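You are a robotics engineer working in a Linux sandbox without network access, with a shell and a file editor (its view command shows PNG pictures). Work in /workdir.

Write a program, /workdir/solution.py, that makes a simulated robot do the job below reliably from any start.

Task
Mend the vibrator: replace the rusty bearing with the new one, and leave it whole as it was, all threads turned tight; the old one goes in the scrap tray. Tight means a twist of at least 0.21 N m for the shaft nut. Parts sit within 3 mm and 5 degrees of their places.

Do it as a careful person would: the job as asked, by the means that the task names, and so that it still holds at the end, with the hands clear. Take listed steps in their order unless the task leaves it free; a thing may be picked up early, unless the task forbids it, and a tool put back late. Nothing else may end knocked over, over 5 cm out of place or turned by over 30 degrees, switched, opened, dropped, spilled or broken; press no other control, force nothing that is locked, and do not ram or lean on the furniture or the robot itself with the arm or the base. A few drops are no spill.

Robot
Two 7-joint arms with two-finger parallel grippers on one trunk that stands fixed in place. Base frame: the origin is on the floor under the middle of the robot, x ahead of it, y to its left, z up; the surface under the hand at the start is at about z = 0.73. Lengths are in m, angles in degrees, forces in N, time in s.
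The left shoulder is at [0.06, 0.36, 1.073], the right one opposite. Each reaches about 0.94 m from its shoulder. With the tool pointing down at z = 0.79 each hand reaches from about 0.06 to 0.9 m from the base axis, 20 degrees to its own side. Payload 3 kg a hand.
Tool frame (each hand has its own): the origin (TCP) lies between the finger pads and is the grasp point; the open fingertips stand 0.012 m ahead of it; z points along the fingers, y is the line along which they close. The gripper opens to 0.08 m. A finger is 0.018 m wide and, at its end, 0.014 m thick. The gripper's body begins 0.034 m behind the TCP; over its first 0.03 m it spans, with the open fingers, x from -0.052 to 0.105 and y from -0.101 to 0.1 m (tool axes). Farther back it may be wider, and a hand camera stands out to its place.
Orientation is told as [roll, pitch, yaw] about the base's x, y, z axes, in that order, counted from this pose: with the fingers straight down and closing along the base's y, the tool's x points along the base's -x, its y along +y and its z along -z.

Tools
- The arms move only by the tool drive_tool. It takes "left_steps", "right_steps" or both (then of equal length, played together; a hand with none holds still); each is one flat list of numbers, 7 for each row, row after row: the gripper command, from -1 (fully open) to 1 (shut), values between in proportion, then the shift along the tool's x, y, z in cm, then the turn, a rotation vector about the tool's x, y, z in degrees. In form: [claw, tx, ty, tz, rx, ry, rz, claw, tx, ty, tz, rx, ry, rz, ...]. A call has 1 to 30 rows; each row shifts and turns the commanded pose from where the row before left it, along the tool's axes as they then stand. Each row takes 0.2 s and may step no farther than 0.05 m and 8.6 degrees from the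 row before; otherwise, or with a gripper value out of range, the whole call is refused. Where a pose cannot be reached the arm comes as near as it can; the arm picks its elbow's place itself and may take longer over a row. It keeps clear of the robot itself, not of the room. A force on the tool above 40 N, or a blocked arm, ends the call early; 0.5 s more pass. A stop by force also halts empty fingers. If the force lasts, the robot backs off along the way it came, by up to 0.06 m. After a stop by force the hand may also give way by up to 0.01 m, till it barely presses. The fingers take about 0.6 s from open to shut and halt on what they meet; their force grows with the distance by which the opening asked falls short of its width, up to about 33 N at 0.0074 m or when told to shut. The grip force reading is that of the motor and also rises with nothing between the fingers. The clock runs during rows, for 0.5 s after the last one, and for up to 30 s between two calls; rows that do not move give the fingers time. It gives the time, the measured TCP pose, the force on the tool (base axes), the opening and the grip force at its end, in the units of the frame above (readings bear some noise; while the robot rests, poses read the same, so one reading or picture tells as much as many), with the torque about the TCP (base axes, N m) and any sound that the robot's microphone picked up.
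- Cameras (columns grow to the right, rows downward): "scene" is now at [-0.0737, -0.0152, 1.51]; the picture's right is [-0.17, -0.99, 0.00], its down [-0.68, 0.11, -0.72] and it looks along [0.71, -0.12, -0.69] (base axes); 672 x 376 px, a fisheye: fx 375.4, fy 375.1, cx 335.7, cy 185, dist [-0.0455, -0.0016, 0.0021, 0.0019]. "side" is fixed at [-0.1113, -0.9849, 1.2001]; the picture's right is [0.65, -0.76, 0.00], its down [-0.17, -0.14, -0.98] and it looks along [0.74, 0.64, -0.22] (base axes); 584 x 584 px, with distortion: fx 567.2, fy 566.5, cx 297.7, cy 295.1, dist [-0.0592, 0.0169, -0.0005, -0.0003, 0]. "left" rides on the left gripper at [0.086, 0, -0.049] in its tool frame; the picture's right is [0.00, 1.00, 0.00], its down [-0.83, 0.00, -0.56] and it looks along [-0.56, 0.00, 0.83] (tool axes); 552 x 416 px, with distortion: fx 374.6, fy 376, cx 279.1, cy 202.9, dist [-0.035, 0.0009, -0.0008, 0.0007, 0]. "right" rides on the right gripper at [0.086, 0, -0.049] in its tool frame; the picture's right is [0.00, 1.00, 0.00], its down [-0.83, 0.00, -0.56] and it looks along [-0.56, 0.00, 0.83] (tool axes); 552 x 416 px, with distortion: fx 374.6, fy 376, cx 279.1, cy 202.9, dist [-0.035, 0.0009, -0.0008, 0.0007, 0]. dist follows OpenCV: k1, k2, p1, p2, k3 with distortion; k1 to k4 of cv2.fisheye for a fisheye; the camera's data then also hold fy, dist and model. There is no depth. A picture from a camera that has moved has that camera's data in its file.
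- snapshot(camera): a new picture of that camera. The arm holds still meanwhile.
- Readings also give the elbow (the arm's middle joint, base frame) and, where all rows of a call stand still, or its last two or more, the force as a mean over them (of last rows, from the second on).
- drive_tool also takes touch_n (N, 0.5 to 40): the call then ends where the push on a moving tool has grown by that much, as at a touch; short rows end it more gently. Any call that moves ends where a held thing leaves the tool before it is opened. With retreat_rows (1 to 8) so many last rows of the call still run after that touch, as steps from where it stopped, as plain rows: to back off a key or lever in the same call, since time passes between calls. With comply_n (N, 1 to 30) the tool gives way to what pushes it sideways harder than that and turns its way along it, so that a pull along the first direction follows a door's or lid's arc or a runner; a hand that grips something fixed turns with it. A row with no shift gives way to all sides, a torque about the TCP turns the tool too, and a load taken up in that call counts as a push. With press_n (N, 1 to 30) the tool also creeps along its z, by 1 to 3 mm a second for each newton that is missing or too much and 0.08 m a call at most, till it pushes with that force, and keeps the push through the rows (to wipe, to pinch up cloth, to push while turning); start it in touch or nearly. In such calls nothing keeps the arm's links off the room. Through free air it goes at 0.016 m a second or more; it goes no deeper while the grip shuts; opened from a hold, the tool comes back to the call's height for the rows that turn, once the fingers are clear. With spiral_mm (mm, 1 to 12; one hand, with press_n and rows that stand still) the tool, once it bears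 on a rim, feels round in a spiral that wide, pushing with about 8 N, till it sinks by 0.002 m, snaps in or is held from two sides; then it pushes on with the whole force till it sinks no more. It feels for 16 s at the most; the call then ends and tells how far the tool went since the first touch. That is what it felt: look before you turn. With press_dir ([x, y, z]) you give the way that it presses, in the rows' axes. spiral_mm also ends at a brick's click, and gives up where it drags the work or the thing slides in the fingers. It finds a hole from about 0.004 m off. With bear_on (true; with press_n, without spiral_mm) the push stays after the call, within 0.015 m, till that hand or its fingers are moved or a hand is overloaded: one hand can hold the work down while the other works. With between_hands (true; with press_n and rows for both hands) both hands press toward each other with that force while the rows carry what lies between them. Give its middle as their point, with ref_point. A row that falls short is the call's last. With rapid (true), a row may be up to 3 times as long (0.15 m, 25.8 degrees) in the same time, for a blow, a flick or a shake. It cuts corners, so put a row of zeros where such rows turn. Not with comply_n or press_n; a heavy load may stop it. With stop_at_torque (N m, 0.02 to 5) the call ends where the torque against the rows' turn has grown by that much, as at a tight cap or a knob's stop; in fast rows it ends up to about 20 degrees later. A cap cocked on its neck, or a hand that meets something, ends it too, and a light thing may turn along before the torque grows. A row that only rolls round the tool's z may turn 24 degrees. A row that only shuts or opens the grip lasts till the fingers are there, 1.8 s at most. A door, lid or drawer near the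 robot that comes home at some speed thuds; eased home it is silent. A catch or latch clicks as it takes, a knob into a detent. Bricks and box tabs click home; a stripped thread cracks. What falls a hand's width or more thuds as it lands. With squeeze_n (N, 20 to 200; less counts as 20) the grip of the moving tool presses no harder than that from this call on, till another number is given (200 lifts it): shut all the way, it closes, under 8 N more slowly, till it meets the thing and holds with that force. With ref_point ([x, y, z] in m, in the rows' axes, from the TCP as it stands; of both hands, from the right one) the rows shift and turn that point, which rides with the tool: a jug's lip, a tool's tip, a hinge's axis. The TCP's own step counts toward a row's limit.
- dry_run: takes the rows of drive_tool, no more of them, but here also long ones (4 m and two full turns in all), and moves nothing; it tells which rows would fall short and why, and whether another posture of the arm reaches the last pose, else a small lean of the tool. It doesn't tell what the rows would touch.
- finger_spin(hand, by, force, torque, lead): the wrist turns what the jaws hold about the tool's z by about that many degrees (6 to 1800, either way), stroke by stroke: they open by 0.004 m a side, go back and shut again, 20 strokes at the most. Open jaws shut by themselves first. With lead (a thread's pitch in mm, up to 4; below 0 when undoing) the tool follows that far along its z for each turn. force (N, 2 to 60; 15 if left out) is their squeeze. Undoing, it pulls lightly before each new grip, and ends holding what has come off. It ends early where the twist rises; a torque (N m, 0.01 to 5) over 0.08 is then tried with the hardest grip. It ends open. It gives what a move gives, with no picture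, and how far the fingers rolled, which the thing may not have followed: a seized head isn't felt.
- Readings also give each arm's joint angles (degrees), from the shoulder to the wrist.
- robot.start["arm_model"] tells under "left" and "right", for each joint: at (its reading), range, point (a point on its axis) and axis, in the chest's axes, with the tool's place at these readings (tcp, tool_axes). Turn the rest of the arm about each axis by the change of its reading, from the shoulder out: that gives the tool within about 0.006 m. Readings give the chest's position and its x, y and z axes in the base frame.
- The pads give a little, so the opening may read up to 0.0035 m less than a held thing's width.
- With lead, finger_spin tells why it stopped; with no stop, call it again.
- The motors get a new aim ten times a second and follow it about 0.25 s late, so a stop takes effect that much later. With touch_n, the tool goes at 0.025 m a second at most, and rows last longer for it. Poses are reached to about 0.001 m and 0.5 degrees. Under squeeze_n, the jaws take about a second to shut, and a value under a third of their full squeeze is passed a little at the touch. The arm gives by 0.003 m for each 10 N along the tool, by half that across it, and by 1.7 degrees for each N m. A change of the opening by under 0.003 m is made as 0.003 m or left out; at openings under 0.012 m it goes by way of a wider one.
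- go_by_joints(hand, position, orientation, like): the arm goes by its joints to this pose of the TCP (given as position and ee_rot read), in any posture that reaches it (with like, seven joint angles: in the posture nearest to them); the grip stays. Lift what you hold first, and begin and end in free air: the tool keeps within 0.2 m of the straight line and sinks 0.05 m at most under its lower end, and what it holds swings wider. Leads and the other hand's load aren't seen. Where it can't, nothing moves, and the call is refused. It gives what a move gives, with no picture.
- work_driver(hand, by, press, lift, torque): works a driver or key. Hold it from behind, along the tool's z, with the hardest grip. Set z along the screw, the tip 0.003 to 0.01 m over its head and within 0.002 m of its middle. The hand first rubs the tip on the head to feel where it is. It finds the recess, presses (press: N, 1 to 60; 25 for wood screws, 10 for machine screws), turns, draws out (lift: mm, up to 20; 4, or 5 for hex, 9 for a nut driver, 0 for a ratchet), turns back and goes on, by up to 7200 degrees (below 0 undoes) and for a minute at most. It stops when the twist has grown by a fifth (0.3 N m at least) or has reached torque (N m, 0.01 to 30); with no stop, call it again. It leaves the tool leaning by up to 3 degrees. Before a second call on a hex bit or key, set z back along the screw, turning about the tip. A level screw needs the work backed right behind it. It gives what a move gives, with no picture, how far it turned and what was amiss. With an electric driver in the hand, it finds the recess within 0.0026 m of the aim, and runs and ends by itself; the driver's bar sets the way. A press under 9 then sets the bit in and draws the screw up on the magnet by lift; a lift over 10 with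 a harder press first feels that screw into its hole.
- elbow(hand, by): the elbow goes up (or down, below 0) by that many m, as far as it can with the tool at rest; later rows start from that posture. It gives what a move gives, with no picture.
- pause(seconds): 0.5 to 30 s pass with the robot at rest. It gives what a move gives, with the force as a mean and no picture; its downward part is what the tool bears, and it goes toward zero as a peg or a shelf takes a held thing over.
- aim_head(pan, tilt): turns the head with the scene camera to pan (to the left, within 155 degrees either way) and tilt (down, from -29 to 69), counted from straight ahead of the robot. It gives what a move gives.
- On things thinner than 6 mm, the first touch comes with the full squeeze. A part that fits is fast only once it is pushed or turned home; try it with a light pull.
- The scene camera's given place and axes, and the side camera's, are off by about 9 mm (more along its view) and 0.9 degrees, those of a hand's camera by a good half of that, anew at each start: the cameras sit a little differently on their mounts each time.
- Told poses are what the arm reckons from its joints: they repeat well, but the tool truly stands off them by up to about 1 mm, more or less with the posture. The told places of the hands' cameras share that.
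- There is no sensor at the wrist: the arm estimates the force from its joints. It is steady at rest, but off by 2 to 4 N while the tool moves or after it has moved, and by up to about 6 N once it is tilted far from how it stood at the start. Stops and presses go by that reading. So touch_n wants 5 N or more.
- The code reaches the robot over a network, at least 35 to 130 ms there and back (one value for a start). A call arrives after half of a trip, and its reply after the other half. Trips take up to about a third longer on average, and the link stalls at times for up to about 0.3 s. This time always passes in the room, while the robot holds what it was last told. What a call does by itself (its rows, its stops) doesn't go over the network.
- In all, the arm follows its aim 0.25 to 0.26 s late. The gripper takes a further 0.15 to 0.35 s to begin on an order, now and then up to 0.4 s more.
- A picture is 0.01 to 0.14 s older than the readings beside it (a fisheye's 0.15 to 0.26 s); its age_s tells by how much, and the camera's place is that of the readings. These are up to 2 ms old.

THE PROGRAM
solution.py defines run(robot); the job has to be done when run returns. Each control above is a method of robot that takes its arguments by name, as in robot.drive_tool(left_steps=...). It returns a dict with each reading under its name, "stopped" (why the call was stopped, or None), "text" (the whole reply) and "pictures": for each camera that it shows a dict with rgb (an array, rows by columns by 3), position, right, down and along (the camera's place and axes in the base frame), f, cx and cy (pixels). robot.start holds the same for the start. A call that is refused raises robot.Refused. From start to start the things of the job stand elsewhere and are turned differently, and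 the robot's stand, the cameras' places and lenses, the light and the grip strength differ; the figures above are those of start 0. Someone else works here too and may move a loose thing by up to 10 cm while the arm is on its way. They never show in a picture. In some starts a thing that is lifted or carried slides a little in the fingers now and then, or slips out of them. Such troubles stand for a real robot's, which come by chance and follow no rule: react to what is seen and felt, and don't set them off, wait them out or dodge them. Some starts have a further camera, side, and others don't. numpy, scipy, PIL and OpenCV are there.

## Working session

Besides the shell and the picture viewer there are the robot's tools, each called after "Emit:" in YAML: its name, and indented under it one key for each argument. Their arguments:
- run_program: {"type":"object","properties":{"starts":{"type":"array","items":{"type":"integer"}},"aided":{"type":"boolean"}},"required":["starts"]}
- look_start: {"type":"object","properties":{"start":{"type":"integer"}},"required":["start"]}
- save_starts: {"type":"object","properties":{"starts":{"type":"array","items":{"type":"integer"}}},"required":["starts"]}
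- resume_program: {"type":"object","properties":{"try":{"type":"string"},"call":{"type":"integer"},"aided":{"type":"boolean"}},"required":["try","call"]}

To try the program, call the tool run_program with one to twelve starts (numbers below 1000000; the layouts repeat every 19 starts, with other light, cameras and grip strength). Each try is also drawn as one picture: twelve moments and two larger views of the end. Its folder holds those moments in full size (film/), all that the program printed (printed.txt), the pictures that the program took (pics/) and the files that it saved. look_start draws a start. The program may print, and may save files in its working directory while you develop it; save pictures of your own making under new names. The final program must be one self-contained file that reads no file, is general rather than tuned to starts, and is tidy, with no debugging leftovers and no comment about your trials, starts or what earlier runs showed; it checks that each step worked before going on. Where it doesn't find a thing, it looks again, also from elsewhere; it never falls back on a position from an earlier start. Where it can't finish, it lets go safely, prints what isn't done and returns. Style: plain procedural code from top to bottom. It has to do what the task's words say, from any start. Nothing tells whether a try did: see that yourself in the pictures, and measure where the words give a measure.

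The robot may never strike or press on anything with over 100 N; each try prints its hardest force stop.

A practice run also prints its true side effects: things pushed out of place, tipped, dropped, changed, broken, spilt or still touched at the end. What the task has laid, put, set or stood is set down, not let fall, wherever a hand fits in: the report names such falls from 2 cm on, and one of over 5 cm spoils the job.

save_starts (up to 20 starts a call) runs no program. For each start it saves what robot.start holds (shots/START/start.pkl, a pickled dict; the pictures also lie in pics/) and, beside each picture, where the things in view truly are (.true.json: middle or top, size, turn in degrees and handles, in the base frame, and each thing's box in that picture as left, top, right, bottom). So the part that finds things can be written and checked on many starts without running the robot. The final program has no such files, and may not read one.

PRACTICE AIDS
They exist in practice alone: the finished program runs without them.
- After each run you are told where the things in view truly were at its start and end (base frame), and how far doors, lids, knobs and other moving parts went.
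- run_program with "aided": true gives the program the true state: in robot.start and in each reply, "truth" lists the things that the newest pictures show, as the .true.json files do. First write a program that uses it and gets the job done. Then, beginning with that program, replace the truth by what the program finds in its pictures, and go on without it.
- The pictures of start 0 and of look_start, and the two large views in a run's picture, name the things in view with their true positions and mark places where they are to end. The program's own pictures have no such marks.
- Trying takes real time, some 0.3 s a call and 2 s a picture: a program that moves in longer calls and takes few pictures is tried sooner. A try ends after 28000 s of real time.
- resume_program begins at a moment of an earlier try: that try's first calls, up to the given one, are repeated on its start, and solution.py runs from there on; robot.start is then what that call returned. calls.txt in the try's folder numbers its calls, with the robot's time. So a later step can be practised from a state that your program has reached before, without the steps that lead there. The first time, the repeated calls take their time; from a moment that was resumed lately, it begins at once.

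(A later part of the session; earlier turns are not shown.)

View /tmp/m.png

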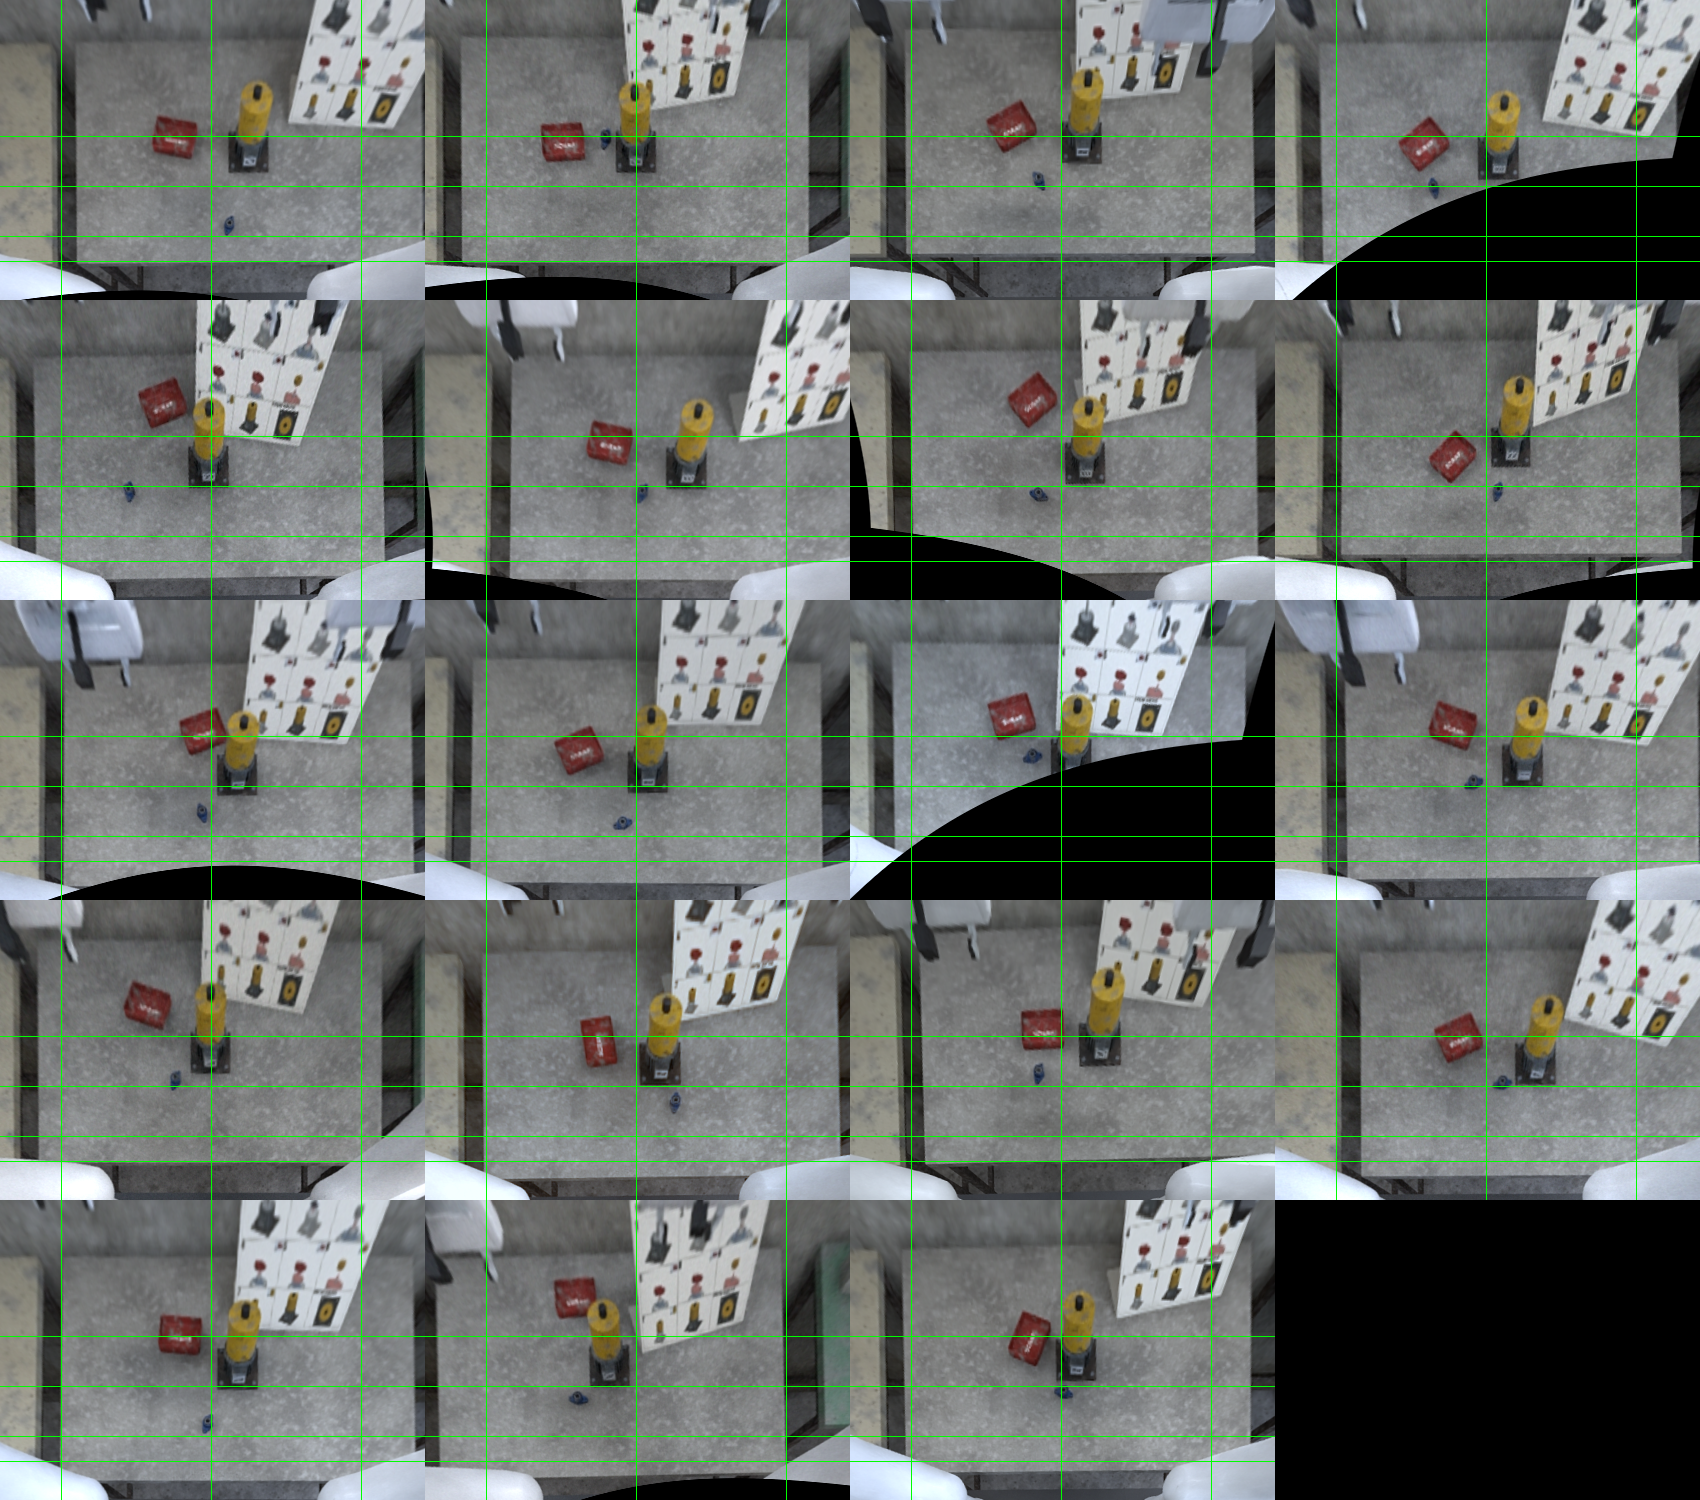

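```bash
cd /workdir; cat runs/*/printed.txt | grep -o "stop=.*" | sed 's/[0-9.]\+/N/g' | sort | uniq -c | sort -rn; cat runs/*/printed.txt | grep "^    >" | sed 's/[0-9.-]\+/N/g' | sort | uniq -c | sort -rn; grep -n "down\|grip" runs/005_start0/printed.txt | cut -c1-260; grep -B3 -A6 -i "pop" runs/002_start0/printed.txt | cut -c1-200; grep -v "^\[\|^snap\|^ " runs/004_start0/printed.txt
```

```text
    329 stop=None
     19 stop=stopped in row N (right hand): the force on the tool changed by as much as was asked; the commanded pose now lies on the row's line, as far along as the tool got
      2 stop=stopped in row N (right hand): the torque grew by the amount asked; the commanded pose is now the measured one
      2 stop=stopped in row N (right hand): the force on the tool passed its limit at N N (the readings are from after the stop); the commanded pose is now the measured one
      1 stop=the twist at the wrist rose to the torque asked for
      1 stop=it has come off its thread and is still held
     28     > right joints allow a turn about the tool's z of: [N, N]
     10     > stops so far: N, the hardest at N N
      8     > strokes: N
      8     > fingers rolled: N
      5     > right hand out of reach, approached as far as the arm can: row N (row N: joint N at its end (N is at the shoulder); short by N m and N degrees)
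      3     > stopped in row N (right hand): the force on the tool changed by as much as was asked; the commanded pose now lies on the row's line, as far along as the tool got
      1     > stopped: the twist at the wrist rose to the torque asked for
      1     > stopped: it has come off its thread and is still held
      1     > right hand out of reach, approached as far as the arm can: row N (row N: the arm is stretched; short by N m and N degrees)
      1     > heard: pop
27:[321.0] down right p=[0.7302, -0.1498, 0.8392] e=[0.0, 41.7, 124.9] F=[-1.9, -0.7, -1.4] M=[0.04, -0.03, 0.14] o=0.0545 g=0.1 stop=None
37:[323.9] grip right p=[0.73, -0.1496, 0.8528] e=[-0.4, 41.9, 124.7] F=[-0.8, -1.8, -2.4] M=[0.14, -0.08, 0.09] o=0.0267 g=32.6 stop=None
57:[333.5] down right p=[0.5005, -0.1187, 0.7512] e=[-0.4, 41.9, 124.6] F=[-2.2, -3.0, 0.6] M=[0.29, -0.02, 0.18] o=0.0267 g=33.1 stop=stopped in row 5 (right hand): the force on the tool changed by as much as was asked; the commanded pose now lies on the row'
66:[335.4] grip right p=[0.5005, -0.1186, 0.7512] e=[-0.4, 41.8, 124.7] F=[-2.1, -2.8, 0.3] M=[0.25, -0.04, 0.16] o=0.0545 g=0.0 stop=None
82:[349.3] down right p=[0.7301, -0.1492, 0.8323] e=[0.1, 41.7, 125.0] F=[-0.5, -1.5, 0.1] M=[0.06, -0.28, 0.15] o=0.0596 g=0.0 stop=stopped in row 22 (right hand): the force on the tool changed by as much as was asked; the commanded pose now lies on the row's
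92:[352.2] grip right p=[0.7299, -0.1492, 0.8408] e=[0.1, 41.7, 125.0] F=[-1.9, -0.5, -2.1] M=[-0.02, -0.43, 0.23] o=0.0396 g=33.3 stop=None
113:[364.9] down right p=[0.6005, -0.0203, 0.7538] e=[0.2, 41.7, 125.1] F=[-1.1, -2.2, -0.9] M=[0.16, -0.12, 0.41] o=0.0396 g=33.0 stop=stopped in row 8 (right hand): the force on the tool changed by as much as was asked; the commanded pose now lies on the row
114:[366.7] grip right p=[0.6004, -0.0203, 0.7538] e=[0.2, 41.7, 125.1] F=[-1.4, -2.1, -0.9] M=[0.15, -0.17, 0.39] o=0.0605 g=0.0 stop=None
159:[389.2] down right p=[0.4361, -0.0716, 0.745] e=[-0.1, 0.1, -18.8] F=[-0.8, -1.0, -0.4] M=[0.15, -0.09, 0.06] o=0.0706 g=0.0 stop=None
160:[391.1] grip right p=[0.436, -0.0717, 0.7451] e=[-0.1, 0.1, -18.8] F=[-0.5, -0.6, -0.6] M=[0.1, -0.09, 0.06] o=0.0412 g=32.9 stop=None
171:[400.5] down right p=[0.4506, 0.0503, 0.7453] e=[0.1, -0.2, 89.9] F=[-0.8, 0.0, -2.0] M=[-0.04, -0.06, 0.12] o=0.0412 g=32.4 stop=stopped in row 20 (right hand): the force on the tool changed by as much as was asked; the commanded pose now lies on the row'
172:[402.3] grip right p=[0.4506, 0.0504, 0.7454] e=[0.1, -0.2, 89.9] F=[-0.9, -0.1, -0.3] M=[-0.03, -0.07, 0.1] o=0.0603 g=0.0 stop=None
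195:[413.5] down right p=[0.4505, 0.0501, 0.7539] e=[0.3, 42.4, 125.2] F=[-2.5, -1.8, -1.8] M=[0.03, -0.19, 0.28] o=0.0603 g=0.0 stop=None
196:[415.3] grip right p=[0.4505, 0.05, 0.754] e=[0.2, 42.4, 125.1] F=[-2.7, -2.0, -1.3] M=[0.08, -0.19, 0.29] o=0.0393 g=32.9 stop=None
222:[433.5] down right p=[0.7307, -0.1511, 0.8411] e=[0.2, 41.9, 125.2] F=[-2.2, -1.4, -3.4] M=[0.06, -0.19, 0.4] o=0.0393 g=33.2 stop=stopped in row 30 (right hand): the force on the tool changed by as much as was asked; the commanded pose now lies on the row
    > right joints allow a turn about the tool's z of: [110.0, -250.0]
[23.1] pull right p=[0.7303, -0.1493, 0.9287] e=[-0.2, 0.0, 0.0] F=[-1.8, -0.4, -2.4] M=[0.11, -0.27, 0.1] o=0.0251 g=32.7 stop=None
    > right joints allow a turn about the tool's z of: [110.0, -250.0]
    > heard: pop
[24.3] pull right p=[0.7301, -0.1497, 0.9301] e=[-0.3, 0.0, 0.0] F=[-2.3, -0.1, -2.7] M=[0.04, -0.31, 0.05] o=0.0251 g=33.2 stop=None
    > right joints allow a turn about the tool's z of: [110.0, -250.0]
[25.5] pull right p=[0.7302, -0.1497, 0.9326] e=[-0.3, 0.0, 0.0] F=[-1.2, 0.3, -4.1] M=[-0.02, -0.14, -0.06] o=0.0251 g=33.7 stop=None
    > right joints allow a turn about the tool's z of: [110.0, -250.0]
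[26.9] go right p=[0.7294, -0.1506, 1.0504] e=[0.2, 0.0, 0.1] F=[-0.9, 0.1, -3.1] M=[-0.07, -0.07, -0.06] o=0.0251 g=32.8 stop=None
    > right joints allow a turn about the tool's z of: [100.0, -240.0]
every row is in reach
```

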